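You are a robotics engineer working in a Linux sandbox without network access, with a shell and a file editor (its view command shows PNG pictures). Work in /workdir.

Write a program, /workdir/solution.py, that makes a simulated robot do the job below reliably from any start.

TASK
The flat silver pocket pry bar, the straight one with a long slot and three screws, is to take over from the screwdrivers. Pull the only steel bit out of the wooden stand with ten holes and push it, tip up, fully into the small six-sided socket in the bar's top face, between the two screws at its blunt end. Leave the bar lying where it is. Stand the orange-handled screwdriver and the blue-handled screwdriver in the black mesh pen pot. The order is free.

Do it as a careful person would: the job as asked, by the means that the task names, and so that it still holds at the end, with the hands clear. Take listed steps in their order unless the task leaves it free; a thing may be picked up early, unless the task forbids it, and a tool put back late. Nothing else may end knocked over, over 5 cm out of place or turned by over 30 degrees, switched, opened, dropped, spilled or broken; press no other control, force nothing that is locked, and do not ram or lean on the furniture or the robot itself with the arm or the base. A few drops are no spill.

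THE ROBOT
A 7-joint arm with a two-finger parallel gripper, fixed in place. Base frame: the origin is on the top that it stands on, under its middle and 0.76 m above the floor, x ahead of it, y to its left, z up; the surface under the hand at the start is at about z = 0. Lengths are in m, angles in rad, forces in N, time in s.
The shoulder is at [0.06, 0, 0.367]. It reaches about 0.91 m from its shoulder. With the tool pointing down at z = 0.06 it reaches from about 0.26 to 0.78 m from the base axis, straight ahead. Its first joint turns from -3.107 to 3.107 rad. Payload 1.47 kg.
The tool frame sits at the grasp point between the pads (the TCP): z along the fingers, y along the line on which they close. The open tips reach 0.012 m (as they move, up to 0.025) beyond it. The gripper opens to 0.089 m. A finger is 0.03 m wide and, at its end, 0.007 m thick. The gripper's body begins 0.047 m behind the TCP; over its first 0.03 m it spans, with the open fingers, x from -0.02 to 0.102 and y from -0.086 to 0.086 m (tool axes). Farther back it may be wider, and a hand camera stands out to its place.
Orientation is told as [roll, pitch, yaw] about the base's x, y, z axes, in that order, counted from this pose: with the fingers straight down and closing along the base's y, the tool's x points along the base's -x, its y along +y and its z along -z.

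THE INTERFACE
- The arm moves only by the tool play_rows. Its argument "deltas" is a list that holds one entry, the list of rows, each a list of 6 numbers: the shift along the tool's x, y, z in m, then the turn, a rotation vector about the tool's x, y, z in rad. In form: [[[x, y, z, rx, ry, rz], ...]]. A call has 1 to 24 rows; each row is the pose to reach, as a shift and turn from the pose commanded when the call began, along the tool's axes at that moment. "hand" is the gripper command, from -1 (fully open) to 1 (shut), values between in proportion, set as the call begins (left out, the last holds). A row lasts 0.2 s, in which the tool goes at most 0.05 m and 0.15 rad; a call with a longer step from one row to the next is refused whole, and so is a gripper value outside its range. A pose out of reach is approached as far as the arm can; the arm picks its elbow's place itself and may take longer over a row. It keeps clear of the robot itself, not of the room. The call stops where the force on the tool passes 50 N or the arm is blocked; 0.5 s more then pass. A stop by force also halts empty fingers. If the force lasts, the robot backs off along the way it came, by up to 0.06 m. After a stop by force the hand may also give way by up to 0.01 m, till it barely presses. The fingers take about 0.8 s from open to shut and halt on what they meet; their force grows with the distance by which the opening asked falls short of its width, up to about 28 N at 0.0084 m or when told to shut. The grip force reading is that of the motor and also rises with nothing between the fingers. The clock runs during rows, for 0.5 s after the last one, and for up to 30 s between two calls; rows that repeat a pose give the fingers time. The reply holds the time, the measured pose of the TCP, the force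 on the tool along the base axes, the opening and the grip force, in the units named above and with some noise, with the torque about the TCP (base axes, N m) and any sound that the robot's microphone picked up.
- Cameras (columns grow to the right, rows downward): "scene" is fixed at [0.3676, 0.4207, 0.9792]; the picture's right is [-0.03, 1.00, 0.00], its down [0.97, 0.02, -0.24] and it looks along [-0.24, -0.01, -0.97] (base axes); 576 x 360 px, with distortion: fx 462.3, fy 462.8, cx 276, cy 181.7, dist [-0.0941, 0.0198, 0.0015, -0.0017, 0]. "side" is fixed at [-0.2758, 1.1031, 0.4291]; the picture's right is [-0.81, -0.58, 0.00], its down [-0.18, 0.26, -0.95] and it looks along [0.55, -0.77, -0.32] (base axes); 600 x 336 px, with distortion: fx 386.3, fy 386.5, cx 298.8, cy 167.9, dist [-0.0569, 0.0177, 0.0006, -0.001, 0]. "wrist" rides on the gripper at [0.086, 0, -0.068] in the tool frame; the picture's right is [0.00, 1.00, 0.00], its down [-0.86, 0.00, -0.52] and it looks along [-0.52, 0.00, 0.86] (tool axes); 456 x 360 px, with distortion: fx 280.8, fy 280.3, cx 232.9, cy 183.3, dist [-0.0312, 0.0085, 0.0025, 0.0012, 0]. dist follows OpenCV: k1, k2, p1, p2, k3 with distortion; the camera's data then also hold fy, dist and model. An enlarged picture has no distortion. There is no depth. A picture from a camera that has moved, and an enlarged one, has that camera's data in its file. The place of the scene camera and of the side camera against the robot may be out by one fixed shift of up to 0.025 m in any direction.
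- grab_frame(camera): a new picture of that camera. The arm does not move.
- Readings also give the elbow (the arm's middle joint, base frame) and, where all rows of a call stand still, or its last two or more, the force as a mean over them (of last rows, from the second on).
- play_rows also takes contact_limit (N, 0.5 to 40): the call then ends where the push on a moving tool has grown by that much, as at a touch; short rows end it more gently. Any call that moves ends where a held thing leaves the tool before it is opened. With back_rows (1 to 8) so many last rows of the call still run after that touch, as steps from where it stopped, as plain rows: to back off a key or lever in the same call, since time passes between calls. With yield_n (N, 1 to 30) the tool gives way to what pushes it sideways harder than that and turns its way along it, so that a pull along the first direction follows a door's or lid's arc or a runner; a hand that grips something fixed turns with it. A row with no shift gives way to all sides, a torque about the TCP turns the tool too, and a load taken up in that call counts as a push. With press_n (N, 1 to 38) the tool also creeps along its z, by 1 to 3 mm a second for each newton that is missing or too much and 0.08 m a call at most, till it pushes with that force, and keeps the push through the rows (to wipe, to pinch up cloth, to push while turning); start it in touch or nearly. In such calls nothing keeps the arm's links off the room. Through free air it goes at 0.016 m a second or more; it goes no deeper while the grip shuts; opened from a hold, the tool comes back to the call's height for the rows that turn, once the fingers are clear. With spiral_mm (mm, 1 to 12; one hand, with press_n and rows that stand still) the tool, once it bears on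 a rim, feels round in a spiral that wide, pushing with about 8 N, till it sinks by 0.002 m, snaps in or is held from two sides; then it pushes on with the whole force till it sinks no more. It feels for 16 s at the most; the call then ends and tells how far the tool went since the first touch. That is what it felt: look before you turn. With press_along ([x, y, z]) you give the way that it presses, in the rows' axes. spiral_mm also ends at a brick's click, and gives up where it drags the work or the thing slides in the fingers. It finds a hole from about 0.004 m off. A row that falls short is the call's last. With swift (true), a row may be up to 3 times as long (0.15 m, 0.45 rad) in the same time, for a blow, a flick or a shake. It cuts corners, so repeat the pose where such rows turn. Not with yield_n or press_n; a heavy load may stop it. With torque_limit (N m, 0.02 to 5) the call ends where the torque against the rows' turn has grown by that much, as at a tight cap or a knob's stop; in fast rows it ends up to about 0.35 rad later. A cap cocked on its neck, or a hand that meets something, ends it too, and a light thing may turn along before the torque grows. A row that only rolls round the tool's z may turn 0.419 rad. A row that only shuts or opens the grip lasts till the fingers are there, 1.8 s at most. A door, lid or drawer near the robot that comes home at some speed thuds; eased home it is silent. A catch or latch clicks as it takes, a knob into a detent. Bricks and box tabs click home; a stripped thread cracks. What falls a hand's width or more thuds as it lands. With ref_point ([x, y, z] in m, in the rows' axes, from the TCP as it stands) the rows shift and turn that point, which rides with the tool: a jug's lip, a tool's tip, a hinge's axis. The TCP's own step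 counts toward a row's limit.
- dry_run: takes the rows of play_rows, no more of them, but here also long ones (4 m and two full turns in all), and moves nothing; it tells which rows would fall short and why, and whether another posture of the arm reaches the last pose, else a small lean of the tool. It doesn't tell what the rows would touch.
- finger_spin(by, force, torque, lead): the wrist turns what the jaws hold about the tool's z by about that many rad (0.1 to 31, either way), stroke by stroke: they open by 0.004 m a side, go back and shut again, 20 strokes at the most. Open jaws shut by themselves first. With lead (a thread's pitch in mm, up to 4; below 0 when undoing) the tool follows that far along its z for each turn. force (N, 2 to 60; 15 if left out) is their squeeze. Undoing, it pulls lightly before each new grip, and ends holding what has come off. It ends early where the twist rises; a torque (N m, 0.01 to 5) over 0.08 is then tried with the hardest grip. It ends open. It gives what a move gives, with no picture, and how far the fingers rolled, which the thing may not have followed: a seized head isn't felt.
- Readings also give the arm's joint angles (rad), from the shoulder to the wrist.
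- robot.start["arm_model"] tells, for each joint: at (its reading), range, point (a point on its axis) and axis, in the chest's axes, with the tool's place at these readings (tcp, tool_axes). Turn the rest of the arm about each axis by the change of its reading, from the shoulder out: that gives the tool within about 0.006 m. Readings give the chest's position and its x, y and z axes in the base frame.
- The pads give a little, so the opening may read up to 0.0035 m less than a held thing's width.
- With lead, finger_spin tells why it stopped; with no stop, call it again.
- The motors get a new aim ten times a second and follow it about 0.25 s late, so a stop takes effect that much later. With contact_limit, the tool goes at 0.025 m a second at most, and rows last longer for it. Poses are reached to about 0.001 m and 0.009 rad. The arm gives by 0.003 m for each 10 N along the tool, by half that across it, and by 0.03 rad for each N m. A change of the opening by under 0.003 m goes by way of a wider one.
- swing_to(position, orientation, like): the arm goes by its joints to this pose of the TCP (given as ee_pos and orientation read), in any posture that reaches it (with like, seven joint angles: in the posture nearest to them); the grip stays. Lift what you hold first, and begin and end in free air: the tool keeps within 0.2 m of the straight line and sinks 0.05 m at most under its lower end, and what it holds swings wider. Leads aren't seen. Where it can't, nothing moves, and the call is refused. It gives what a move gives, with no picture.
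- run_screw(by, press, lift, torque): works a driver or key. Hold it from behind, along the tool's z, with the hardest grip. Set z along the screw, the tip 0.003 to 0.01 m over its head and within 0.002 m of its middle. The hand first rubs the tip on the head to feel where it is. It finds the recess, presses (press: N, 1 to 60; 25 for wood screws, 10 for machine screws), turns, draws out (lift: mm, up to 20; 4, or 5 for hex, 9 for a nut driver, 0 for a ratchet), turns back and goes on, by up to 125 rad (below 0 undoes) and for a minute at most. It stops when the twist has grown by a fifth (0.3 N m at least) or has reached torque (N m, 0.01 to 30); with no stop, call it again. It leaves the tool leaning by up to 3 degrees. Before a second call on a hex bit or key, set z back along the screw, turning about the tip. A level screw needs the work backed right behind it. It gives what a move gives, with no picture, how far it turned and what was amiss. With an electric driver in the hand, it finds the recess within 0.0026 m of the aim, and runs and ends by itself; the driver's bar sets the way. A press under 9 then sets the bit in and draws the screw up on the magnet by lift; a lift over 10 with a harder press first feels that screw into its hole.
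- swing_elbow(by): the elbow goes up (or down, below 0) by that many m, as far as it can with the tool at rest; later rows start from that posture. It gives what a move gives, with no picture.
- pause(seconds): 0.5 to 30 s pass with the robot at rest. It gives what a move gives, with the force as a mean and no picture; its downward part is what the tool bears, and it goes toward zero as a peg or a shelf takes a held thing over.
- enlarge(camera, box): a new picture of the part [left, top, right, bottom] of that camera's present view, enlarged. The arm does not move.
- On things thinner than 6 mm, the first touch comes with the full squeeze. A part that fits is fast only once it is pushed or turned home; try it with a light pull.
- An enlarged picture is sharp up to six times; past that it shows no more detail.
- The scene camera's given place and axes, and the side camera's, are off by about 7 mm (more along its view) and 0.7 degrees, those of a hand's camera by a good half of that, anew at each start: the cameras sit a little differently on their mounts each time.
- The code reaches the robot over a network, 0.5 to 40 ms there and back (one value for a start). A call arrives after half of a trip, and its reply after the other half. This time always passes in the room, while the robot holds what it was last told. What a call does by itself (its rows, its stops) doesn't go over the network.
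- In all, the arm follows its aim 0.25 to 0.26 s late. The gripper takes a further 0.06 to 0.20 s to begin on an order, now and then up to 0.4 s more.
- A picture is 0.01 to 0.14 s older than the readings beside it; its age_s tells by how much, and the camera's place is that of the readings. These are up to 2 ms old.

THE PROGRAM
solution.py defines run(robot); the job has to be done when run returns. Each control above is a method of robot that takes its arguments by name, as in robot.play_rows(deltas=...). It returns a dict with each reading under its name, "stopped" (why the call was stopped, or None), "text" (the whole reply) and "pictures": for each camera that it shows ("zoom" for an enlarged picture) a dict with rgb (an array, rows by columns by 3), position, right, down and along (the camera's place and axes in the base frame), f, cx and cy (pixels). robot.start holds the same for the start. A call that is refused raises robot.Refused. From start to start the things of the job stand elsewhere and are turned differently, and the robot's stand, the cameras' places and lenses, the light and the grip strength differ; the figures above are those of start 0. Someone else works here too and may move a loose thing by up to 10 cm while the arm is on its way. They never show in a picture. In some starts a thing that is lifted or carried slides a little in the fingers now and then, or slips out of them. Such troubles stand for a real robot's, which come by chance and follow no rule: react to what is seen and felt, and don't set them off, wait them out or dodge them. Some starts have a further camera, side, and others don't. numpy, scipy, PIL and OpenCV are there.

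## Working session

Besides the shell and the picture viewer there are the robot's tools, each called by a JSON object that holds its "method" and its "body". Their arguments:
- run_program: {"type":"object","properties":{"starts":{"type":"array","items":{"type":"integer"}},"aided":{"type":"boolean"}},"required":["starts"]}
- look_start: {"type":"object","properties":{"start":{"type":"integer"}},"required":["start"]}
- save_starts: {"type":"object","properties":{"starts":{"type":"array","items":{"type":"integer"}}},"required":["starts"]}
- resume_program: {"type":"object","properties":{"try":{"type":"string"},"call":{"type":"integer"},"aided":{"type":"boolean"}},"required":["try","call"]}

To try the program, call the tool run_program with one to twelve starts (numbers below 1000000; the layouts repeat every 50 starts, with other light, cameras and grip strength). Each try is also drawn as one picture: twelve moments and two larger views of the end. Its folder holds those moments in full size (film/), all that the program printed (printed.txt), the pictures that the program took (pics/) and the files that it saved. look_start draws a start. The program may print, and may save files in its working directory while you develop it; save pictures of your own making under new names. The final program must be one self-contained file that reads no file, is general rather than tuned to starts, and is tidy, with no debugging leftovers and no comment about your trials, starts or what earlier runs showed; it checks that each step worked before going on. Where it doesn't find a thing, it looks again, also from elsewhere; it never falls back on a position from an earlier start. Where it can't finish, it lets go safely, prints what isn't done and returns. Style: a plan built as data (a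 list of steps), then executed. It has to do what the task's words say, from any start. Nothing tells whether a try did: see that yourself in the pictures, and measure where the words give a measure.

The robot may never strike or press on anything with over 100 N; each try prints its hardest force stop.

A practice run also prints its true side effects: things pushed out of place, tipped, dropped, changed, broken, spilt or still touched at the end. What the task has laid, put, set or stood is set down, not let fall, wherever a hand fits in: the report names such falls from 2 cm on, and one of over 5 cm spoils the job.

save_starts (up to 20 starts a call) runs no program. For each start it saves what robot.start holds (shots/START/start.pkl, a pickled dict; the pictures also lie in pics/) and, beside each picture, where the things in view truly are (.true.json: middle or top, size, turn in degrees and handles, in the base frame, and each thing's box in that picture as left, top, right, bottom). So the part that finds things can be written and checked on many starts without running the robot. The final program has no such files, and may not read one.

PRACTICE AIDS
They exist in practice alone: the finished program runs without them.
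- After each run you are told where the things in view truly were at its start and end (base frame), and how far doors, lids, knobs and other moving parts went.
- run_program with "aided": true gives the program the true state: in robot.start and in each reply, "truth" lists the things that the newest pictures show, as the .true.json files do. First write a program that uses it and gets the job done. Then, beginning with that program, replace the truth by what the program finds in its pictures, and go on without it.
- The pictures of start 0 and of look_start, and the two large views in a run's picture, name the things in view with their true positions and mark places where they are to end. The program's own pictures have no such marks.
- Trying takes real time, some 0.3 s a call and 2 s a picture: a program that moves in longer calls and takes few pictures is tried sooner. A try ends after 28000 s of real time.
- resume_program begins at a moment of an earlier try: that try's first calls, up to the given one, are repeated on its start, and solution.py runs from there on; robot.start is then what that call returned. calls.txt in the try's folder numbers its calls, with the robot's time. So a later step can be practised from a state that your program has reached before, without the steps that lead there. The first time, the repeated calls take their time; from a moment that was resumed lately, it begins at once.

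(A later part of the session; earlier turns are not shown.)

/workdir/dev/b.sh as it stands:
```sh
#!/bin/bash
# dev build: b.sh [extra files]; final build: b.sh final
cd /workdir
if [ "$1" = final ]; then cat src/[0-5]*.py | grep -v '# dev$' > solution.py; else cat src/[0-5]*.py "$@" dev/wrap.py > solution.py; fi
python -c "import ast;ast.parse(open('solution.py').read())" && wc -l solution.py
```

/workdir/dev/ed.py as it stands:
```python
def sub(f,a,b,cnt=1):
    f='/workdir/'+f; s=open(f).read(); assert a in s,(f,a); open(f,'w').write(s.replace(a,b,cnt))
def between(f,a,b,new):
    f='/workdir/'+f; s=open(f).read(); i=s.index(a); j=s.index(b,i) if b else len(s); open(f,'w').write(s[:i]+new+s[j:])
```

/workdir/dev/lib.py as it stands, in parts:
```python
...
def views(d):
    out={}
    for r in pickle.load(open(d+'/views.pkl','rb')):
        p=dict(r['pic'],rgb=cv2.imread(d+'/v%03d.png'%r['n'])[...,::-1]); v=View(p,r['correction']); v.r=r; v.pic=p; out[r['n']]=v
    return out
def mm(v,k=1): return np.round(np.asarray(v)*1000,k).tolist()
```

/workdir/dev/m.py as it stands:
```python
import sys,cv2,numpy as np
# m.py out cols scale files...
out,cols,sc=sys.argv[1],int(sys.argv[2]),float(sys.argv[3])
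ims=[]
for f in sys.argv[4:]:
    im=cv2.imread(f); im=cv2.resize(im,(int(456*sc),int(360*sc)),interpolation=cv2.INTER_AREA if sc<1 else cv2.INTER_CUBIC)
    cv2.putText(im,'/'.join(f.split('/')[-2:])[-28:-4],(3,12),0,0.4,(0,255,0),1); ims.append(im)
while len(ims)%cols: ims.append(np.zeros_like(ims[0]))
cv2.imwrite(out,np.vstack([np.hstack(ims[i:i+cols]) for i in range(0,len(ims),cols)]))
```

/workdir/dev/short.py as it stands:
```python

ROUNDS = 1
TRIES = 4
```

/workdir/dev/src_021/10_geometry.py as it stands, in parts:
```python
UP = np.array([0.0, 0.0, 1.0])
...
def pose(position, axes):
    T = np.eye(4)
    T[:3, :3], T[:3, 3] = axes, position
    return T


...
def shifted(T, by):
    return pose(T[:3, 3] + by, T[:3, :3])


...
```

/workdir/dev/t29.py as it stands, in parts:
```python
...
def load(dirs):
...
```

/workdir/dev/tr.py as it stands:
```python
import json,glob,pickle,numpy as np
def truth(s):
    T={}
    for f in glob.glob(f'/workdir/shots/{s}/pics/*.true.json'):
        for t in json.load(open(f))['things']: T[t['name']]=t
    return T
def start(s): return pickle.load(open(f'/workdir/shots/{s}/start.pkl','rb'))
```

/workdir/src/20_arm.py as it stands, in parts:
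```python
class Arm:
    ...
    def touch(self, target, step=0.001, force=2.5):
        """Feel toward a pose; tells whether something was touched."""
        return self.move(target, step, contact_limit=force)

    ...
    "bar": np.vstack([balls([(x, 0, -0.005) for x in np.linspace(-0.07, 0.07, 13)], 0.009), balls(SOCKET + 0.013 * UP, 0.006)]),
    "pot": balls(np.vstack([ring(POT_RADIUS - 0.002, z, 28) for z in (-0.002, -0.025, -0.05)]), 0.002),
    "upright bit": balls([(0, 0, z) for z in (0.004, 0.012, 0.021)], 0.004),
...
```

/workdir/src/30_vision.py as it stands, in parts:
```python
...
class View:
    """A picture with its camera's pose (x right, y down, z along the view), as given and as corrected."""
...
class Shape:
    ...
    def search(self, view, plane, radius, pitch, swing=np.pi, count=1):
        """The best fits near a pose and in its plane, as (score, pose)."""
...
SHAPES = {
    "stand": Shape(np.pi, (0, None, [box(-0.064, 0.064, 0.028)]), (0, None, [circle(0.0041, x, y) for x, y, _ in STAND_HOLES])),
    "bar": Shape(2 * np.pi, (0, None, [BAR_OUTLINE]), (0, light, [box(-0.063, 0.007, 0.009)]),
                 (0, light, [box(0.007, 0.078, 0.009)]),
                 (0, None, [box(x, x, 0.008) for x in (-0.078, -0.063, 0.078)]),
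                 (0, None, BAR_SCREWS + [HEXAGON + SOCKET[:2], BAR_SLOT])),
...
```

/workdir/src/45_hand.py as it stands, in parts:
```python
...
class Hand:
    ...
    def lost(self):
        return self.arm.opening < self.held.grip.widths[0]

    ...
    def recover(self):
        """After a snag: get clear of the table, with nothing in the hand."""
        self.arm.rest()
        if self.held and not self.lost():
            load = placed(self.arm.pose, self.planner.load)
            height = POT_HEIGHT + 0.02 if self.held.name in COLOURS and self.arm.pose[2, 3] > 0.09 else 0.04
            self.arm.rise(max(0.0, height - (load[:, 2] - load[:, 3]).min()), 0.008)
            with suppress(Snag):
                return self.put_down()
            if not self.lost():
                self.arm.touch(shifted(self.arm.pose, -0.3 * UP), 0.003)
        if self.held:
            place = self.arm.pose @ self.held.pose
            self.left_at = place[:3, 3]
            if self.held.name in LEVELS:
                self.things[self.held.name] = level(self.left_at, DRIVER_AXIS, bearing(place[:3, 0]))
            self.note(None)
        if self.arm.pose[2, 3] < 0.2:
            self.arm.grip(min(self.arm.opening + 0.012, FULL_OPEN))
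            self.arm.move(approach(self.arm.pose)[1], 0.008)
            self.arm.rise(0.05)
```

```bash
cd /workdir && python - <<'EOF'
import sys; sys.path.insert(0,'dev')
from ed import *
sub('src/20_arm.py','for z in (-0.002, -0.025, -0.05)]), 0.002)','for z in np.arange(-0.002, -0.09, -0.012)]), 0.002)')
sub('src/45_hand.py','''            if not self.lost():
                self.arm.touch(shifted(self.arm.pose, -0.3 * UP), 0.003)
''','''        if self.held and self.arm.opening > 0.001:      # it still hangs between the fingers, if only by a thin part
            self.arm.touch(shifted(self.arm.pose, -0.3 * UP), 0.003)
''')
EOF
grep -h "held bit" runs/0[23]*/log.txt | awk '{print}' | cut -d' ' -f2- | sed 's/^ *//' | python -c "
import sys,re,numpy as np
L=[l for l in sys.stdin]; prev=None; D=[]
for l in L:
    m=re.search(r'held bit ([\d.]+) ([\d.]+) (\[.*?\]) (\[.*?\])',l); s,c,tip,foot=float(m[1]),float(m[2]),np.array(eval(m[3])),np.array(eval(m[4]))
    if c>0.1 and prev is not None: D.append((round(float(np.linalg.norm((tip-prev)[:2])),1),s,c))
    if c<=0.1: prev=tip
print(sorted(D)[::-1][:25],len(D)); print(sorted(d[1] for d in D)[:8])
"
printf '\nROUNDS = 2\nTRIES = 3\n' > dev/short.py; dev/b.sh dev/short.py
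```

```text
[(1.3, 0.69, 0.78), (0.9, 0.71, 0.67), (0.8, 0.73, 0.8), (0.8, 0.69, 0.63), (0.8, 0.68, 0.48), (0.8, 0.67, 0.76), (0.7, 0.76, 0.86), (0.7, 0.73, 0.76), (0.7, 0.69, 0.66), (0.7, 0.68, 0.62), (0.7, 0.68, 0.51), (0.7, 0.67, 0.63), (0.7, 0.63, 0.64), (0.7, 0.57, 0.61), (0.6, 0.71, 0.9), (0.6, 0.71, 0.73), (0.6, 0.71, 0.6), (0.6, 0.7, 0.82), (0.6, 0.63, 0.61), (0.6, 0.62, 0.83), (0.6, 0.62, 0.53), (0.6, 0.59, 0.62), (0.6, 0.58, 0.66), (0.6, 0.57, 0.82), (0.6, 0.41, 0.89)] 70
[0.41, 0.44, 0.47, 0.53, 0.54, 0.55, 0.56, 0.57]
1503 solution.py
```

{"method": "run_program", "body": {"starts": [5,6,20,21,22,23,24,30,33,34], "aided": true}}

```text
start 5: the program ran to its end; ended at 431 s after 305 calls; force stops 0; side effects: none; picture: runs/033_start5/film.png
truly, at the start (base frame, m): size fifteen star bit middle [0.454, 0.55, 0.023], turned 180.0 degrees; pry bar side socket top [0.318, 0.347, 0.003], turned 88.0 degrees; cross screwdriver middle [0.301, 0.179, 0.011], turned 7.0 degrees; pen pot middle [0.206, 0.647, 0.049], turned 67.0 degrees; flat screwdriver middle [0.236, 0.325, 0.011], turned -117.0 degrees; cross bit middle [0.321, 0.424, 0.006], turned 88.0 degrees; pry bar cover plate middle [0.319, 0.388, 0.008], turned 88.0 degrees; flat bit middle [0.319, 0.389, 0.006], turned 88.0 degrees; pocket pry bar middle [0.32, 0.4, 0.004], turned 88.0 degrees; bit stand middle [0.441, 0.55, 0.01], turned 90.0 degrees; wristwatch middle [0.051, 0.54, 0.005], turned 87.0 degrees; bunch of keys middle [0.031, 0.36, 0.003], turned 120.0 degrees
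truly, at the end (base frame, m): size fifteen star bit middle [0.317, 0.347, 0.015], turned 159.0 degrees; pry bar side socket top [0.317, 0.347, 0.003], turned 87.0 degrees; cross screwdriver middle [0.213, 0.638, 0.078], turned 172.0 degrees; pen pot middle [0.206, 0.647, 0.049], turned 67.0 degrees; flat screwdriver middle [0.197, 0.654, 0.078], turned -28.0 degrees; wristwatch middle [0.051, 0.54, 0.005], turned 87.0 degrees; threadlocker cap middle [-0.085, 0.73, 0.067], turned 100.0 degrees; magnetic bit handle middle [0.206, 0.885, 0.011], turned -179.0 degrees; torch middle [-0.039, 0.53, 0.022], turned 94.0 degrees; threadlocker stick middle [-0.085, 0.73, 0.034], turned 100.0 degrees; bit stand middle [0.441, 0.55, 0.01], turned 90.0 degrees; pocket pry bar middle [0.32, 0.4, 0.004], turned 87.0 degrees; flat bit middle [0.319, 0.389, 0.006], turned 87.0 degrees; pry bar cover plate middle [0.319, 0.388, 0.008], turned 87.0 degrees; screw test block middle [0.22, 1.0, 0.01], turned 96.0 degrees; tin lid middle [0.03, 1.0, 0.057], turned 90.0 degrees
truly, parts that move: calliper slide slides from 0 (shut) to 100 (open) mm: -0 at the start, -0 to -0 on the way, -0 at the end; kitchen scale tare button slides from 0 (shut) to 2 (open) mm: -0 at the start, -0 to -0 on the way, -0 at the end
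stand the orange screwdriver in the pot: a swing was stopped: the held thing left the tool; the commanded pose is now the measured one
stand the orange screwdriver in the pot: the orange is not where it was
stand the orange screwdriver in the pot: the orange is not where it was
real 474s, 88 pictures

start 6: the program ran to its end; ended at 298 s after 210 calls; force stops 0; side effects: none; picture: runs/033_start6/film.png
truly, at the start (base frame, m): size fifteen star bit middle [0.44, 0.219, 0.023], turned -45.0 degrees; pry bar side socket top [0.68, 0.266, 0.003], turned -137.0 degrees; cross screwdriver middle [0.583, 0.368, 0.011], turned 119.0 degrees; pen pot middle [0.366, 0.052, 0.049], turned 58.0 degrees; flat screwdriver middle [0.699, 0.139, 0.011], turned -3.0 degrees; threadlocker cap middle [0.534, -0.223, 0.067], turned -125.0 degrees; threadlocker stick middle [0.534, -0.223, 0.034], turned -125.0 degrees; magnetic bit handle middle [0.219, -0.127, 0.011], turned -44.0 degrees; tin lid middle [0.262, -0.332, 0.057], turned -135.0 degrees
truly, at the end (base frame, m): size fifteen star bit middle [0.68, 0.266, 0.015], turned -65.0 degrees; pry bar side socket top [0.68, 0.266, 0.003], turned -137.0 degrees; cross screwdriver middle [0.361, 0.043, 0.077], turned 35.0 degrees; pen pot middle [0.366, 0.052, 0.049], turned 58.0 degrees; flat screwdriver middle [0.363, 0.063, 0.079], turned -89.0 degrees; bit stand middle [0.45, 0.21, 0.01], turned -135.0 degrees; magnetic bit handle middle [0.219, -0.127, 0.011], turned -44.0 degrees; threadlocker cap middle [0.534, -0.223, 0.067], turned -125.0 degrees; cross bit middle [0.624, 0.214, 0.006], turned -137.0 degrees; threadlocker stick middle [0.534, -0.223, 0.034], turned -125.0 degrees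; pocket pry bar middle [0.642, 0.23, 0.004], turned -137.0 degrees; flat bit middle [0.65, 0.237, 0.006], turned -137.0 degrees; pry bar cover plate middle [0.651, 0.238, 0.008], turned -137.0 degrees
real 340s, 61 pictures

start 20: the program ran to its end; ended at 2442 s after 1482 calls; force stops 0; side effects: none; picture: runs/033_start20/film.png
truly, at the start (base frame, m): size fifteen star bit middle [0.296, 0.34, 0.023], turned -45.0 degrees; pry bar side socket top [0.536, 0.387, 0.003], turned -137.0 degrees; cross screwdriver middle [0.655, 0.435, 0.011], turned 6.0 degrees; pen pot middle [0.441, 0.11, 0.049], turned 58.0 degrees; flat screwdriver middle [0.487, 0.04, 0.011], turned 43.0 degrees; bit stand middle [0.305, 0.331, 0.01], turned -135.0 degrees; wristwatch middle [0.588, 0.062, 0.005], turned -138.0 degrees; cross bit middle [0.48, 0.335, 0.006], turned -137.0 degrees; magnetic bit handle middle [0.254, -0.091, 0.011], turned -44.0 degrees; pocket pry bar middle [0.497, 0.352, 0.004], turned -137.0 degrees; flat bit middle [0.505, 0.359, 0.006], turned -137.0 degrees
truly, at the end (base frame, m): size fifteen star bit middle [0.43, 0.414, 0.003], turned 95.0 degrees; pry bar side socket top [0.536, 0.387, 0.003], turned -137.0 degrees; cross screwdriver middle [0.557, 0.223, 0.011], turned -90.0 degrees; pen pot middle [0.441, 0.11, 0.049], turned 58.0 degrees; flat screwdriver middle [0.487, 0.04, 0.011], turned 43.0 degrees; threadlocker cap middle [0.569, -0.187, 0.067], turned -125.0 degrees; magnetic bit handle middle [0.254, -0.091, 0.011], turned -44.0 degrees; threadlocker stick middle [0.569, -0.187, 0.034], turned -125.0 degrees; wristwatch middle [0.588, 0.062, 0.005], turned -138.0 degrees; torch middle [0.659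, 0.006, 0.022], turned -131.0 degrees; tin lid middle [0.297, -0.297, 0.057], turned -135.0 degrees; lever-lid tin middle [0.297, -0.297, 0.029], turned -135.0 degrees; screw test block middle [0.163, -0.163, 0.01], turned -129.0 degrees; marker pen middle [0.134, -0.276, 0.009], turned -43.0 degrees; tumbler middle [0.417, -0.417, 0.046], turned -135.0 degrees
truly, parts that move: calliper slide slides from 0 (shut) to 100 (open) mm: -0 at the start, -0 to -0 on the way, -0 at the end
calibrate the wrist camera: the stand is not where it was
calibrate the wrist camera: the stand is not where it was
calibrate the wrist camera: the stand is not where it was
seat the bit in the pry bar's socket: a swing was stopped: the held thing left the tool; the commanded pose is now the measured one
seat the bit in the pry bar's socket: no clear way to the lying bit
seat the bit in the pry bar's socket: the bit is not to be seen
stand the orange screwdriver in the pot: the orange is not where it was
stand the orange screwdriver in the pot: the pot is not to be seen clearly
stand the orange screwdriver in the pot: the pot is not to be seen clearly
stand the blue screwdriver in the pot: the blue is not where it was
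stand the blue screwdriver in the pot: the blue is not where it was
stand the blue screwdriver in the pot: the blue is not where it was
calibrate the wrist camera: the stand is not where it was
calibrate the wrist camera: the stand is not where it was
calibrate the wrist camera: the stand is not where it was
seat the bit in the pry bar's socket: no clear way to the lying bit
seat the bit in the pry bar's socket: no clear way to the lying bit
seat the bit in the pry bar's socket: no clear way to the lying bit
stand the orange screwdriver in the pot: the orange is not where it was
stand the orange screwdriver in the pot: the pot is not to be seen clearly
stand the orange screwdriver in the pot: the pot is not to be seen clearly
stand the blue screwdriver in the pot: the blue is not where it was
stand the blue screwdriver in the pot: the blue is not where it was
stand the blue screwdriver in the pot: the blue is not where it was
Not done: calibrate the wrist camera
Not done: seat the bit in the pry bar's socket
Not done: stand the orange screwdriver in the pot
Not done: stand the blue screwdriver in the pot
real 2651s, 562 pictures

start 21: the program ran to its end; ended at 422 s after 309 calls; force stops 0; side effects: none; picture: runs/033_start21/film.png
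truly, at the start (base frame, m): size fifteen star bit middle [0.001, 0.4, 0.023], turned 0.0 degrees; pry bar side socket top [0.136, 0.603, 0.003], turned -92.0 degrees; cross screwdriver middle [0.256, 0.675, 0.011], turned -43.0 degrees; pen pot middle [0.286, 0.274, 0.049], turned 90.0 degrees; flat screwdriver middle [0.244, 0.448, 0.011], turned -136.0 degrees; bit stand middle [0.014, 0.4, 0.01], turned -90.0 degrees; cross bit middle [0.133, 0.526, 0.006], turned -92.0 degrees; pocket pry bar middle [0.134, 0.55, 0.004], turned -92.0 degrees; pry bar cover plate middle [0.135, 0.562, 0.008], turned -92.0 degrees; flat bit middle [0.135, 0.561, 0.006], turned -92.0 degrees
truly, at the end (base frame, m): pry bar side socket top [0.135, 0.603, 0.003], turned -94.0 degrees; cross screwdriver middle [0.282, 0.263, 0.077], turned 38.0 degrees; pen pot middle [0.286, 0.273, 0.049], turned 90.0 degrees; flat screwdriver middle [0.282, 0.284, 0.078], turned -87.0 degrees; wristwatch middle [0.404, 0.41, 0.005], turned -93.0 degrees; magnetic bit handle middle [0.244, 0.065, 0.011], turned 1.0 degrees; threadlocker cap middle [0.535, 0.22, 0.067], turned -80.0 degrees; threadlocker stick middle [0.535, 0.22, 0.034], turned -80.0 degrees; torch middle [0.494, 0.42, 0.022], turned -86.0 degrees; bit stand middle [0.014, 0.4, 0.01], turned -90.0 degrees; cross bit middle [0.13, 0.527, 0.006], turned -94.0 degrees; pocket pry bar middle [0.131, 0.551, 0.004], turned -94.0 degrees; tin lid middle [0.42, -0.05, 0.057], turned -90.0 degrees; flat bit middle [0.132, 0.562, 0.006], turned -94.0 degrees; pry bar cover plate middle [0.132, 0.563, 0.008], turned -94.0 degrees; screw test block middle [0.23, -0.05, 0.01], turned -84.0 degrees
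truly, parts that move: calliper slide slides from 0 (shut) to 100 (open) mm: -0 at the start, -0 to -0 on the way, -0 at the end
seat the bit in the pry bar's socket: the upright bit slipped out of the fingers
stand the orange screwdriver in the pot: a swing was stopped: the held thing left the tool; the commanded pose is now the measured one
stand the blue screwdriver in the pot: a swing was stopped: the held thing left the tool; the commanded pose is now the measured one
real 488s, 92 pictures

start 22: the program ran to its end; ended at 321 s after 216 calls; force stops 0; side effects: none; picture: runs/033_start22/film.png
truly, at the start (base frame, m): size fifteen star bit middle [-0.009, 0.35, 0.023], turned 0.0 degrees; pry bar side socket top [0.127, 0.553, 0.003], turned -92.0 degrees; cross screwdriver middle [0.216, 0.659, 0.011], turned 151.0 degrees; pen pot middle [0.186, 0.27, 0.049], turned 13.0 degrees; flat screwdriver middle [0.254, 0.326, 0.011], turned -109.0 degrees; bit stand middle [0.004, 0.35, 0.01], turned -90.0 degrees
truly, at the end (base frame, m): pry bar side socket top [0.126, 0.554, 0.003], turned -86.0 degrees; cross screwdriver middle [0.179, 0.264, 0.078], turned 55.0 degrees; pen pot middle [0.187, 0.27, 0.049], turned 14.0 degrees; flat screwdriver middle [0.198, 0.263, 0.081], turned 159.0 degrees; tip-end screw middle [0.133, 0.452, 0.007], turned -86.0 degrees; cross bit middle [0.132, 0.477, 0.006], turned -86.0 degrees; bit stand middle [0.005, 0.35, 0.01], turned -90.0 degrees; wristwatch middle [0.394, 0.36, 0.005], turned -93.0 degrees; pocket pry bar middle [0.13, 0.501, 0.004], turned -86.0 degrees; flat bit middle [0.129, 0.512, 0.006], turned -86.0 degrees; pry bar cover plate middle [0.129, 0.513, 0.008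], turned -86.0 degrees; notch screw middle [0.128, 0.538, 0.007], turned -86.0 degrees; magnetic bit handle middle [0.244, 0.015, 0.011], turned 1.0 degrees; torch middle [0.484, 0.37, 0.022], turned -86.0 degrees; threadlocker cap middle [0.535, 0.17, 0.067], turned -80.0 degrees; bunch of keys middle [0.414, 0.54, 0.003], turned -60.0 degrees
real 354s, 62 pictures

start 23: the program ran to its end; ended at 337 s after 235 calls; force stops 0; side effects: none; picture: runs/033_start23/film.png
truly, at the start (base frame, m): size fifteen star bit middle [0.125, 0.45, 0.023], turned 0.0 degrees; pry bar side socket top [0.26, 0.653, 0.003], turned -92.0 degrees; cross screwdriver middle [0.36, 0.714, 0.011], turned -46.0 degrees; pen pot middle [0.416, 0.383, 0.049], turned 71.0 degrees; flat screwdriver middle [0.332, 0.542, 0.011], turned 106.0 degrees; bit stand middle [0.138, 0.45, 0.01], turned -90.0 degrees; magnetic bit handle middle [0.244, 0.115, 0.011], turned 1.0 degrees; cross bit middle [0.257, 0.576, 0.006], turned -92.0 degrees; threadlocker cap middle [0.535, 0.27, 0.067], turned -80.0 degrees
truly, at the end (base frame, m): size fifteen star bit middle [0.26, 0.654, 0.015], turned -21.0 degrees; pry bar side socket top [0.26, 0.654, 0.003], turned -93.0 degrees; cross screwdriver middle [0.419, 0.372, 0.077], turned 125.0 degrees; pen pot middle [0.417, 0.382, 0.049], turned 71.0 degrees; flat screwdriver middle [0.418, 0.393, 0.078], turned -83.0 degrees; threadlocker cap middle [0.535, 0.27, 0.067], turned -80.0 degrees; threadlocker stick middle [0.535, 0.27, 0.034], turned -80.0 degrees; wristwatch middle [0.528, 0.46, 0.005], turned -93.0 degrees; torch middle [0.618, 0.47, 0.022], turned -86.0 degrees; cross bit middle [0.257, 0.578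, 0.006], turned -93.0 degrees; pocket pry bar middle [0.258, 0.601, 0.004], turned -93.0 degrees; bunch of keys middle [0.548, 0.64, 0.003], turned -60.0 degrees; bit stand middle [0.138, 0.45, 0.01], turned -90.0 degrees; pry bar cover plate middle [0.258, 0.613, 0.008], turned -93.0 degrees; coin middle [0.633, 0.615, 0.001], turned -90.0 degrees; magnetic bit handle middle [0.244, 0.115, 0.011], turned 1.0 degrees
real 374s, 64 pictures

start 24: the program ran to its end; ended at 298 s after 211 calls; force stops 0; side effects: none; picture: runs/033_start24/film.png
truly, at the start (base frame, m): size fifteen star bit middle [0.43, 0.55, 0.023], turned 180.0 degrees; pry bar side socket top [0.294, 0.347, 0.003], turned 88.0 degrees; cross screwdriver middle [0.345, 0.181, 0.011], turned 15.0 degrees; pen pot middle [0.288, 0.624, 0.049], turned 88.0 degrees; flat screwdriver middle [0.131, 0.624, 0.011], turned 66.0 degrees; torch middle [-0.063, 0.53, 0.022], turned 94.0 degrees; wristwatch middle [0.027, 0.54, 0.005], turned 87.0 degrees; bunch of keys middle [0.007, 0.36, 0.003], turned 120.0 degrees; coin middle [-0.078, 0.385, 0.001], turned 90.0 degrees; coin middle [-0.088, 0.345, 0.001], turned 90.0 degrees; threadlocker cap middle [-0.085, 0.73, 0.067], turned 100.0 degrees; wallet middle [-0.023, 0.23, 0.009], turned 97.0 degrees; threadlocker stick middle [-0.085, 0.73, 0.034], turned 100.0 degrees; cross bit middle [0.297, 0.424, 0.006], turned 88.0 degrees; pry bar cover plate middle [0.295, 0.388, 0.008], turned 88.0 degrees; pocket pry bar middle [0.296, 0.4, 0.004], turned 88.0 degrees
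truly, at the end (base frame, m): size fifteen star bit middle [0.293, 0.348, 0.015], turned 160.0 degrees; pry bar side socket top [0.293, 0.348, 0.003], turned 88.0 degrees; cross screwdriver middle [0.278, 0.629, 0.077], turned -32.0 degrees; pen pot middle [0.286, 0.625, 0.049], turned 88.0 degrees; flat screwdriver middle [0.299, 0.628, 0.079], turned 173.0 degrees; bit stand middle [0.417, 0.55, 0.01], turned 90.0 degrees; tip-end screw middle [0.297, 0.449, 0.007], turned 88.0 degrees; cross bit middle [0.296, 0.425, 0.006], turned 88.0 degrees; pocket pry bar middle [0.295, 0.401, 0.004], turned 88.0 degrees; pry bar cover plate middle [0.295, 0.389, 0.008], turned 88.0 degrees; wristwatch middle [0.027, 0.54, 0.005], turned 87.0 degrees; magnetic bit handle middle [0.206, 0.885, 0.011], turned -179.0 degrees; threadlocker cap middle [-0.085, 0.73, 0.067], turned 100.0 degrees; torch middle [-0.063, 0.53, 0.022], turned 94.0 degrees
truly, parts that move: calliper slide slides from 0 (shut) to 100 (open) mm: -0 at the start, -0 to -0 on the way, -0 at the end; kitchen scale tare button slides from 0 (shut) to 2 (open) mm: -0 at the start, -0 to -0 on the way, -0 at the end
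real 346s, 61 pictures

start 30: the program ran to its end; ended at 325 s after 226 calls; force stops 0; side effects: none; picture: runs/033_start30/film.png
truly, at the start (base frame, m): pry bar side socket top [0.151, 0.653, 0.003], turned -92.0 degrees; cross screwdriver middle [0.137, 0.781, 0.011], turned -99.0 degrees; pen pot middle [0.254, 0.35, 0.049], turned -159.0 degrees; flat screwdriver middle [0.327, 0.777, 0.011], turned 62.0 degrees; threadlocker cap middle [0.535, 0.27, 0.067], turned -80.0 degrees; threadlocker stick middle [0.535, 0.27, 0.034], turned -80.0 degrees; wristwatch middle [0.419, 0.46, 0.005], turned -93.0 degrees; torch middle [0.509, 0.47, 0.022], turned -86.0 degrees
truly, at the end (base frame, m): pry bar side socket top [0.151, 0.652, 0.003], turned -92.0 degrees; cross screwdriver middle [0.253, 0.337, 0.078], turned 115.0 degrees; pen pot middle [0.254, 0.349, 0.049], turned -158.0 degrees; flat screwdriver middle [0.243, 0.355, 0.079], turned 1.0 degrees; wristwatch middle [0.419, 0.46, 0.005], turned -93.0 degrees; tip-end screw middle [0.147, 0.55, 0.007], turned -92.0 degrees; threadlocker cap middle [0.535, 0.27, 0.067], turned -80.0 degrees; cross bit middle [0.148, 0.575, 0.006], turned -92.0 degrees; bit stand middle [0.029, 0.45, 0.01], turned -90.0 degrees; torch middle [0.509, 0.47, 0.022], turned -86.0 degrees; magnetic bit handle middle [0.244, 0.115, 0.011], turned 1.0 degrees; threadlocker stick middle [0.535, 0.27, 0.034], turned -80.0 degrees; pocket pry bar middle [0.149, 0.599, 0.004], turned -92.0 degrees; flat bit middle [0.149, 0.61, 0.006], turned -92.0 degrees; pry bar cover plate middle [0.149, 0.611, 0.008], turned -92.0 degrees; bunch of keys middle [0.439, 0.64, 0.003], turned -60.0 degrees
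truly, parts that move: calliper slide slides from 0 (shut) to 100 (open) mm: -0 at the start, -0 to -0 on the way, -0 at the end; kitchen scale tare button slides from 0 (shut) to 2 (open) mm: -0 at the start, -0 to -0 on the way, -0 at the end
real 385s, 66 pictures

start 33: the program ran to its end; ended at 1613 s after 1144 calls; force stops 0; side effects: none; picture: runs/033_start33/film.png
truly, at the start (base frame, m): size fifteen star bit middle [0.1, 0.4, 0.023], turned 0.0 degrees; pry bar side socket top [0.235, 0.603, 0.003], turned -92.0 degrees; cross screwdriver middle [0.286, 0.797, 0.011], turned -178.0 degrees; pen pot middle [0.333, 0.4, 0.049], turned 159.0 degrees; flat screwdriver middle [0.345, 0.546, 0.011], turned -6.0 degrees; threadlocker cap middle [0.535, 0.22, 0.067], turned -80.0 degrees; magnetic bit handle middle [0.244, 0.065, 0.011], turned 1.0 degrees; bit stand middle [0.113, 0.4, 0.01], turned -90.0 degrees; tip-end screw middle [0.231, 0.501, 0.007], turned -92.0 degrees; threadlocker stick middle [0.535, 0.22, 0.034], turned -80.0 degrees; cross bit middle [0.232, 0.526, 0.006], turned -92.0 degrees; left cross screw middle [0.226, -0.014, 0.018], turned -84.0 degrees; wristwatch middle [0.503, 0.41, 0.005], turned -93.0 degrees; right cross screw middle [0.229, -0.038, 0.018], turned -84.0 degrees; pocket pry bar middle [0.233, 0.55, 0.004], turned -92.0 degrees; flat bit middle [0.234, 0.561, 0.006], turned -92.0 degrees
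truly, at the end (base frame, m): size fifteen star bit middle [0.1, 0.4, 0.023], turned 0.0 degrees; pry bar side socket top [0.235, 0.603, 0.003], turned -92.0 degrees; cross screwdriver middle [0.314, 0.729, 0.011], turned 60.0 degrees; pen pot middle [0.333, 0.4, 0.049], turned 159.0 degrees; flat screwdriver middle [0.366, 0.648, 0.011], turned 90.0 degrees; pry bar cover plate middle [0.234, 0.562, 0.008], turned -92.0 degrees; notch screw middle [0.235, 0.586, 0.007], turned -92.0 degrees; flat bit middle [0.234, 0.561, 0.006], turned -92.0 degrees; cross bit middle [0.232, 0.526, 0.006], turned -92.0 degrees; pocket pry bar middle [0.233, 0.55, 0.004], turned -92.0 degrees; tip-end screw middle [0.231, 0.501, 0.007], turned -92.0 degrees; socket-end screw middle [0.235, 0.611, 0.007], turned -92.0 degrees; bunch of keys middle [0.523, 0.59, 0.003], turned -60.0 degrees; wristwatch middle [0.503, 0.41, 0.005], turned -93.0 degrees; coin middle [0.608, 0.565, 0.001], turned -90.0 degrees; wallet middle [0.553, 0.72, 0.009], turned -83.0 degrees
truly, parts that move: calliper slide slides from 0 (shut) to 100 (open) mm: -0 at the start, -0 to -0 on the way, -0 at the end; kitchen scale tare button slides from 0 (shut) to 2 (open) mm: -0 at the start, -0 to -0 on the way, -0 at the end
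calibrate the wrist camera: the stand is not where it was
calibrate the wrist camera: the stand is not where it was
calibrate the wrist camera: the stand is not where it was
seat the bit in the pry bar's socket: the bar is not to be seen clearly
seat the bit in the pry bar's socket: the bar is not to be seen clearly
seat the bit in the pry bar's socket: the bar is not to be seen clearly
stand the orange screwdriver in the pot: the orange is not where it was
stand the orange screwdriver in the pot: the pot is not to be seen clearly
stand the orange screwdriver in the pot: the pot is not to be seen clearly
stand the blue screwdriver in the pot: the pot is not to be seen clearly
stand the blue screwdriver in the pot: the pot is not to be seen clearly
stand the blue screwdriver in the pot: the pot is not to be seen clearly
calibrate the wrist camera: the stand is not where it was
calibrate the wrist camera: the stand is not where it was
calibrate the wrist camera: the stand is not where it was
seat the bit in the pry bar's socket: the stand is not to be seen clearly
seat the bit in the pry bar's socket: the bar is not to be seen clearly
seat the bit in the pry bar's socket: the stand is not to be seen clearly
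stand the orange screwdriver in the pot: the pot is not to be seen clearly
stand the orange screwdriver in the pot: the pot is not to be seen clearly
stand the orange screwdriver in the pot: the pot is not to be seen clearly
stand the blue screwdriver in the pot: the pot is not to be seen clearly
stand the blue screwdriver in the pot: the pot is not to be seen clearly
stand the blue screwdriver in the pot: the pot is not to be seen clearly
Not done: calibrate the wrist camera
Not done: seat the bit in the pry bar's socket
Not done: stand the orange screwdriver in the pot
Not done: stand the blue screwdriver in the pot
real 2077s, 455 pictures

start 34: the program ran to its end; ended at 717 s after 538 calls; force stops 0; side effects: none; picture: runs/033_start34/film.png
truly, at the start (base frame, m): size fifteen star bit middle [0.136, -0.642, 0.023], turned 45.0 degrees; pry bar side socket top [0.089, -0.403, 0.003], turned -47.0 degrees; cross screwdriver middle [0.05, -0.288, 0.011], turned 144.0 degrees; pen pot middle [0.294, -0.6, 0.049], turned -25.0 degrees; flat screwdriver middle [0.362, -0.395, 0.011], turned -43.0 degrees; torch middle [0.47, -0.279, 0.022], turned -41.0 degrees; wristwatch middle [0.414, -0.35, 0.005], turned -48.0 degrees; bunch of keys middle [0.301, -0.208, 0.003], turned -15.0 degrees; coin middle [0.378, -0.166, 0.001], turned -45.0 degrees; coin middle [0.357, -0.131, 0.001], turned -45.0 degrees; threadlocker cap middle [0.647, -0.385, 0.067], turned -35.0 degrees; wallet middle [0.23, -0.095, 0.009], turned -38.0 degrees; threadlocker stick middle [0.647, -0.385, 0.034], turned -35.0 degrees
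truly, at the end (base frame, m): size fifteen star bit middle [0.091, -0.402, 0.015], turned 31.0 degrees; pry bar side socket top [0.091, -0.402, 0.003], turned -39.0 degrees; cross screwdriver middle [0.292, -0.609, 0.078], turned 25.0 degrees; pen pot middle [0.297, -0.597, 0.049], turned -24.0 degrees; flat screwdriver middle [0.308, -0.597, 0.079], turned -179.0 degrees; bit stand middle [0.146, -0.632, 0.01], turned -45.0 degrees; cross bit middle [0.15, -0.45, 0.006], turned -39.0 degrees; pocket pry bar middle [0.132, -0.435, 0.004], turned -39.0 degrees; flat bit middle [0.123, -0.428, 0.006], turned -39.0 degrees; pry bar cover plate middle [0.123, -0.427, 0.008], turned -39.0 degrees; wristwatch middle [0.414, -0.35, 0.005], turned -48.0 degrees; magnetic bit handle middle [0.551, -0.701, 0.011], turned 46.0 degrees
truly, parts that move: calliper slide slides from 0 (shut) to 100 (open) mm: -0 at the start, -0 to -0 on the way, -0 at the end
calibrate the wrist camera: the stand is not where it was
calibrate the wrist camera: the stand is not where it was
calibrate the wrist camera: the stand is not where it was
stand the orange screwdriver in the pot: the orange is not where it was
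stand the orange screwdriver in the pot: the orange slipped out of the fingers
stand the orange screwdriver in the pot: the pot is not to be seen clearly
stand the blue screwdriver in the pot: the blue is not where it was
stand the blue screwdriver in the pot: the pot is not to be seen clearly
calibrate the wrist camera: the stand is not where it was
stand the orange screwdriver in the pot: a swing was stopped: the held thing left the tool; the commanded pose is now the measured one
real 769s, 168 pictures
```

```bash
cd /workdir && for s in 20 33 34; do echo == $s; grep -E " S stand|SNAG" runs/033_start$s/log.txt | head -19 | cut -c1-140 | sed 's/p=0.00[0-9]* //'; done
```

```text
== 20
   6s #1 S stand scene 1 r=0.44 | 0.68 [315.1, 343.1, 19.0] 45.5 err [10.1, 12.1] | 0.36 [349.2, 377.8, 19.0] 45.2 err [44.2, 46.8] 
   9s #2 S stand scene 2 r=0.018 | 0.65 [314.4, 343.8, 19.0] 45.6 err [9.4, 12.8]
  70s #7 S stand wrist 7 r=0.04 | 0.69 [309.2, 326.9, 19.0] 44.5 err [4.2, -4.1]
  72s #8 S stand wrist 8 r=0.018 | 0.77 [309.4, 327.2, 19.0] 44.6 err [4.4, -3.8]
  84s #10 S stand wrist 10 r=0.016 | 0.76 [309.5, 327.2, 19.0] 44.6 err [4.5, -3.8]
  88s #11 S stand wrist 11 r=0.016 | 0.50 [297.0, 331.7, 19.0] 44.1 err [-8.0, 0.7]
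  91s #12 S stand wrist 12 r=0.016 | 0.32 [309.1, 326.8, 19.0] 44.9 err [4.1, -4.2]
  91s #12 SNAG the stand is not where it was
  97s #13 S stand wrist 13 r=0.04 | 0.75 [309.8, 327.1, 19.0] 44.6 err [4.8, -3.9]
  99s #14 S stand wrist 14 r=0.018 | 0.72 [310.0, 327.3, 19.0] 44.6 err [5.0, -3.7]
 108s #16 S stand wrist 16 r=0.016 | 0.75 [310.0, 327.3, 19.0] 44.6 err [5.0, -3.7]
 112s #17 S stand wrist 17 r=0.016 | 0.47 [296.6, 331.6, 19.0] 44.4 err [-8.4, 0.6]
 116s #18 S stand wrist 18 r=0.016 | 0.33 [311.7, 328.2, 19.0] 45.3 err [6.7, -2.8]
 116s #18 SNAG the stand is not where it was
 122s #19 S stand wrist 19 r=0.04 | 0.74 [309.8, 327.1, 19.0] 44.7 err [4.8, -3.9]
 124s #20 S stand wrist 20 r=0.018 | 0.72 [310.0, 327.4, 19.0] 44.7 err [5.0, -3.6]
 132s #22 S stand wrist 22 r=0.016 | 0.74 [310.0, 327.3, 19.0] 44.6 err [5.0, -3.7]
 135s #23 S stand wrist 23 r=0.016 | 0.51 [296.9, 331.4, 19.0] 44.2 err [-8.1, 0.4]
 139s #24 S stand wrist 24 r=0.016 | 0.32 [311.8, 328.3, 19.0] 45.3 err [6.8, -2.7]
== 33
   7s #1 S stand scene 1 r=0.44 | 0.71 [106.5, 399.5, 19.0] 89.8 err [-6.5, -0.5] | 0.36 [107.1, 351.6, 19.0] 91.1 err [-5.9, -48.4]
   9s #2 S stand scene 2 r=0.018 | 0.78 [105.0, 398.9, 19.0] 89.9 err [-8.0, -1.1]
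  65s #7 S stand wrist 7 r=0.04 | 0.48 [116.3, 401.1, 19.0] 90.0 err [3.3, 1.1]
  68s #8 S stand wrist 8 r=0.018 | 0.46 [116.3, 400.9, 19.0] 90.0 err [3.3, 0.9]
  71s #9 S stand wrist 9 r=0.016 | 0.50 [116.3, 401.3, 19.0] 90.0 err [3.3, 1.3]
  76s #10 S stand wrist 10 r=0.016 | 0.48 [116.6, 398.7, 19.0] 89.8 err [3.6, -1.3]
  81s #11 S stand wrist 11 r=0.016 | 0.32 [115.0, 400.8, 19.0] 89.6 err [2.0, 0.8]
  81s #11 SNAG the stand is not where it was
  87s #12 S stand wrist 12 r=0.04 | 0.51 [116.6, 400.8, 19.0] 90.0 err [3.6, 0.8]
  89s #13 S stand wrist 13 r=0.018 | 0.43 [116.8, 400.2, 19.0] 90.1 err [3.8, 0.2]
  90s #13 S stand wrist 12 r=0.14 | 0.60 [116.6, 400.7, 19.0] 90.0 err [3.6, 0.7] | 0.38 [116.5, 354.0, 19.0] 90.1 err [3.5, -46.0]
  92s #14 S stand wrist 14 r=0.018 | 0.43 [116.7, 400.5, 19.0] 90.0 err [3.7, 0.5]
  95s #15 S stand wrist 15 r=0.018 | 0.31 [116.6, 354.4, 19.0] 89.7 err [3.6, -45.6]
 101s #16 S stand scene 16 r=0.44 | 0.48 [106.1, 399.5, 19.0] 90.1 err [-6.9, -0.5] | 0.32 [106.1, 351.6, 19.0] 89.6 err [-6.9, -48.
 103s #17 S stand scene 17 r=0.018 | 0.60 [104.8, 399.1, 19.0] 90.1 err [-8.2, -0.9]
 108s #18 S stand wrist 18 r=0.04 | 0.61 [110.5, 403.2, 19.0] 90.1 err [-2.5, 3.2]
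 109s #19 S stand wrist 19 r=0.018 | 0.52 [110.2, 402.5, 19.0] 90.1 err [-2.8, 2.5]
 111s #20 S stand wrist 20 r=0.016 | 0.57 [110.2, 403.0, 19.0] 90.1 err [-2.8, 3.0]
 117s #21 S stand wrist 21 r=0.016 | 0.32 [112.6, 404.1, 19.0] 89.9 err [-0.4, 4.1]
== 34
   8s #1 S stand scene 1 r=0.44 | 0.63 [140.6, -631.9, 19.0] 135.1 | 0.37 [106.1, -597.8, 19.0] 135.0 | 0.36 [174.7, -666.2, 19.0] 1
  12s #2 S stand scene 2 r=0.018 | 0.68 [140.2, -633.1, 19.0] 135.1
  72s #7 S stand wrist 7 r=0.04 | 0.64 [142.8, -635.5, 19.0] 134.9 err [-2.2, -2.5]
  75s #8 S stand wrist 8 r=0.018 | 0.59 [142.6, -635.0, 19.0] 134.8 err [-2.4, -2.0]
  77s #9 S stand wrist 9 r=0.016 | 0.64 [142.9, -635.1, 19.0] 135.2 err [-2.1, -2.1]
  82s #10 S stand wrist 10 r=0.016 | 0.55 [142.8, -628.5, 19.0] 134.5 err [-2.2, 4.5]
  87s #11 S stand wrist 11 r=0.016 | 0.35 [141.4, -633.6, 19.0] 135.4 err [-3.6, -0.6]
  87s #11 SNAG the stand is not where it was
  94s #12 S stand wrist 12 r=0.04 | 0.61 [142.8, -635.7, 19.0] 134.9 err [-2.2, -2.7]
  96s #13 S stand wrist 13 r=0.018 | 0.60 [142.6, -635.1, 19.0] 134.9 err [-2.4, -2.1]
  98s #14 S stand wrist 14 r=0.016 | 0.64 [142.9, -635.3, 19.0] 135.0 err [-2.1, -2.3]
 103s #15 S stand wrist 15 r=0.016 | 0.55 [142.7, -628.4, 19.0] 134.6 err [-2.3, 4.6]
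 107s #16 S stand wrist 16 r=0.016 | 0.35 [141.3, -633.7, 19.0] 134.7 err [-3.7, -0.7]
 107s #16 SNAG the stand is not where it was
 113s #17 S stand wrist 17 r=0.04 | 0.63 [142.5, -635.3, 19.0] 135.1 err [-2.5, -2.3]
 114s #18 S stand wrist 18 r=0.018 | 0.56 [142.3, -634.7, 19.0] 134.8 err [-2.7, -1.7]
 117s #19 S stand wrist 19 r=0.016 | 0.64 [142.6, -635.0, 19.0] 135.0 err [-2.4, -2.0]
 121s #20 S stand wrist 20 r=0.016 | 0.54 [142.7, -628.5, 19.0] 134.5 err [-2.3, 4.5]
 125s #21 S stand wrist 21 r=0.016 | 0.36 [141.4, -633.7, 19.0] 135.3 err [-3.6, -0.7]
```

```bash
cd /workdir/runs && python ../dev/m.py ../dev/v.png 4 0.8 033_start20/v0{10,11,12,07}.png 033_start33/v0{09,10,11,07}.png 033_start34/v0{09,10,11,07}.png
```

```text
(no output)
```

View /workdir/dev/v.png

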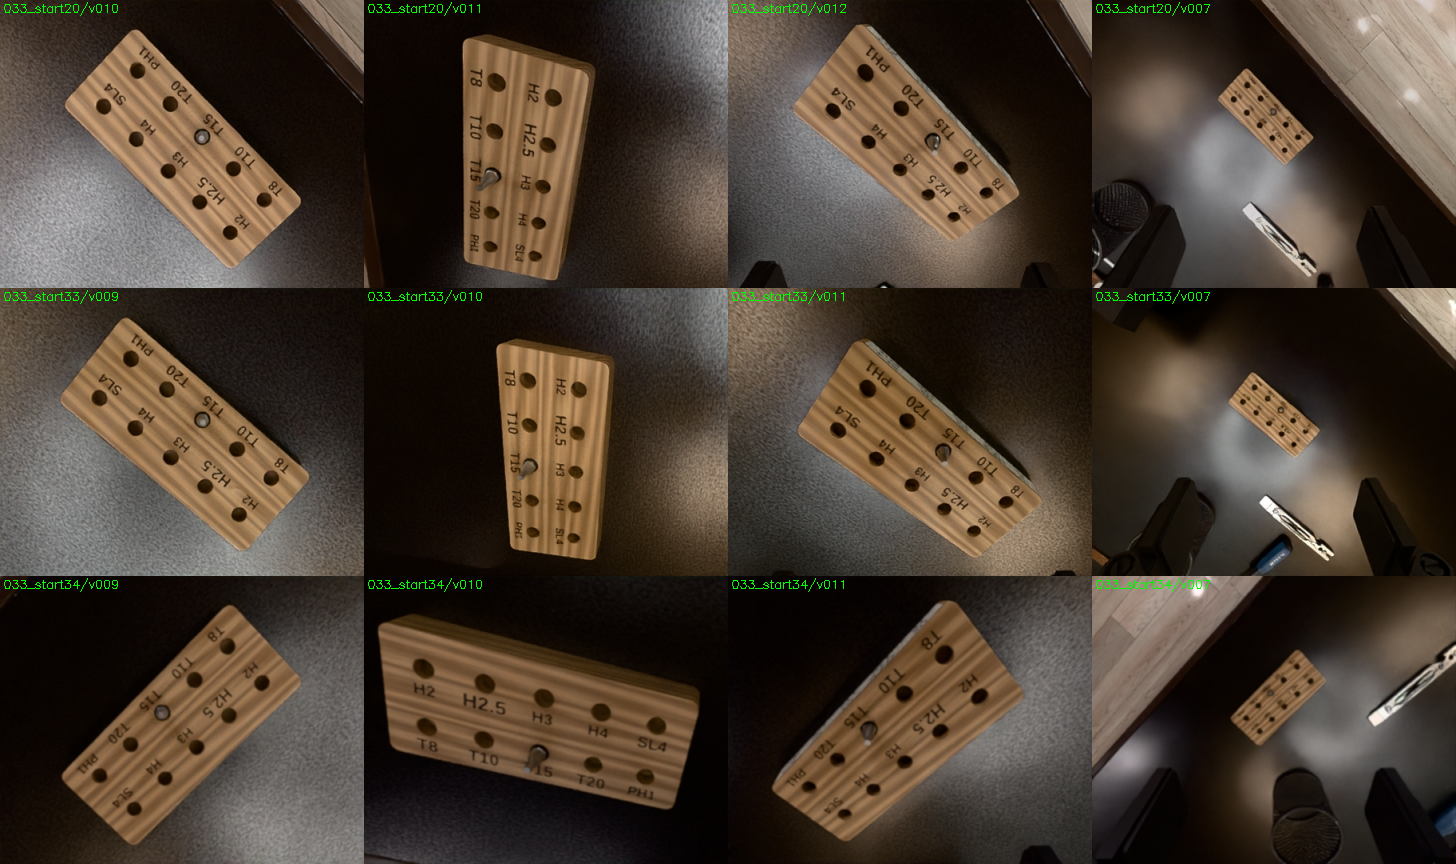

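```bash
cd /workdir && cat > dev/t30.py <<'EOF'
from lib import *
for d in sorted(glob.glob('runs/03[023]_*')+glob.glob('runs/02[4-8]_*')):
    c=pickle.load(open(d+'/views.pkl','rb'))[-1]['correction']
    print(d[5:],mm(c[:3,3]),np.round(np.degrees(Rotation.from_matrix(c[:3,:3]).as_rotvec()),2),end=' | ')
print()
for d,ns in (('033_start20',(10,11,12)),('033_start33',(9,10,11)),('033_start34',(9,10,11))):
    R={r['n']:r for r in pickle.load(open('runs/'+d+'/views.pkl','rb'))}
    for n in ns:
        r=R[n]; p=dict(r['pic'],rgb=cv2.imread('runs/'+d+'/v%03d.png'%n)[...,::-1])
        print(d,n,[ '%.2f'%SHAPES['stand'].search(View(p,pose([0,0,dz],np.eye(3))),r['things']['stand'],0.02,0.0012,0.06)[0][0] for dz in np.arange(-4,5)*0.004])
EOF
python dev/t30.py
```

```text
024_start11 [-3.2, 0.3, 4.0] [ 0.24  0.35 -0.63] | 024_start2 [-1.3, -1.2, -1.8] [ 0.22 -0.34 -0.13] | 024_start7 [-4.5, -5.6, 1.7] [ 0.23  0.07 -0.02] | 025_start0 [0.1, -0.2, 4.4] [0.05 0.05 0.22] | 025_start12 [-3.3, 3.4, 8.0] [-0.04 -0.01  0.05] | 025_start4 [1.3, 0.9, -3.5] [-0.13 -0.22 -0.19] | 025_start9 [-0.5, 2.3, 3.8] [0.01 0.02 0.07] | 026_start0 [0.2, -0.7, 4.3] [-0.11  0.05  0.09] | 026_start12 [-2.6, 3.5, 7.3] [-0.06 -0.12 -0.14] | 026_start9 [-0.2, 2.2, 3.8] [-0.02 -0.03 -0.02] | 027_start10 [3.8, -3.4, 2.8] [-0.07  0.09  0.18] | 027_start13 [2.3, 0.0, 0.3] [-0.27  0.14  0.12] | 027_start3 [-2.3, -0.2, -6.3] [ 0.18 -0.13  0.28] | 028_start10 [3.8, -2.7, 2.3] [0.08 0.08 0.07] | 028_start13 [1.8, 0.0, -0.2] [-0.27  0.28  0.08] | 028_start3 [-2.2, -0.2, -6.6] [ 0.18 -0.14  0.18] | 030_start14 [0.9, 5.4, 0.2] [0.23 0.15 0.04] | 030_start15 [-2.7, -0.6, 3.0] [-0.28 -0.09  0.38] | 030_start16 [-1.6, -0.1, -8.0] [ 0.31  0.39 -0.02] | 032_start14 [0.8, 5.6, 0.2] [0.27 0.17 0.1 ] | 032_start17 [-2.1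, -2.7, -3.1] [ 0.22 -0.29 -0.17] | 032_start18 [1.1, 4.5, -6.6] [0.02 0.16 0.52] | 032_start19 [-3.6, 1.0, -6.5] [ 0.05 -0.52  0.11] | 033_start20 [0.0, 0.0, 0.0] [0. 0. 0.] | 033_start21 [2.4, 2.2, 7.3] [ 0.18  0.07 -0.01] | 033_start22 [1.9, -0.8, -3.7] [ 0.27 -0.07  0.19] | 033_start23 [4.3, 0.2, -7.7] [0.09 0.44 0.09] | 033_start24 [2.3, -2.1, -1.5] [-0.25  0.1  -0.2 ] | 033_start30 [-0.8, -1.5, -5.4] [ 0.11 -0.43 -0.01] | 033_start33 [0.0, 0.0, 0.0] [0. 0. 0.] | 033_start34 [0.6, 1.7, 8.6] [0.07 0.28 0.12] | 033_start5 [0.3, -2.8, 3.8] [-0.04 -0.1   0.23] | 033_start6 [1.8, -0.8, 1.8] [ 0.09  0.   -0.16] | 
033_start20 10 ['0.27', '0.37', '0.45', '0.59', '0.76', '0.81', '0.81', '0.71', '0.58']
033_start20 11 ['0.18', '0.20', '0.23', '0.32', '0.50', '0.70', '0.81', '0.76', '0.59']
033_start20 12 ['0.17', '0.17', '0.20', '0.23', '0.32', '0.50', '0.67', '0.58', '0.44']
033_start33 9 ['0.80', '0.82', '0.74', '0.63', '0.50', '0.37', '0.27', '0.22', '0.20']
033_start33 10 ['0.70', '0.82', '0.80', '0.66', '0.48', '0.31', '0.26', '0.23', '0.21']
033_start33 11 ['0.59', '0.63', '0.56', '0.45', '0.35', '0.25', '0.21', '0.15', '0.14']
033_start34 9 ['0.24', '0.27', '0.36', '0.48', '0.64', '0.74', '0.83', '0.82', '0.68']
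033_start34 10 ['0.18', '0.20', '0.25', '0.37', '0.55', '0.74', '0.80', '0.75', '0.55']
033_start34 11 ['0.15', '0.16', '0.21', '0.25', '0.35', '0.52', '0.67', '0.61', '0.44']
```

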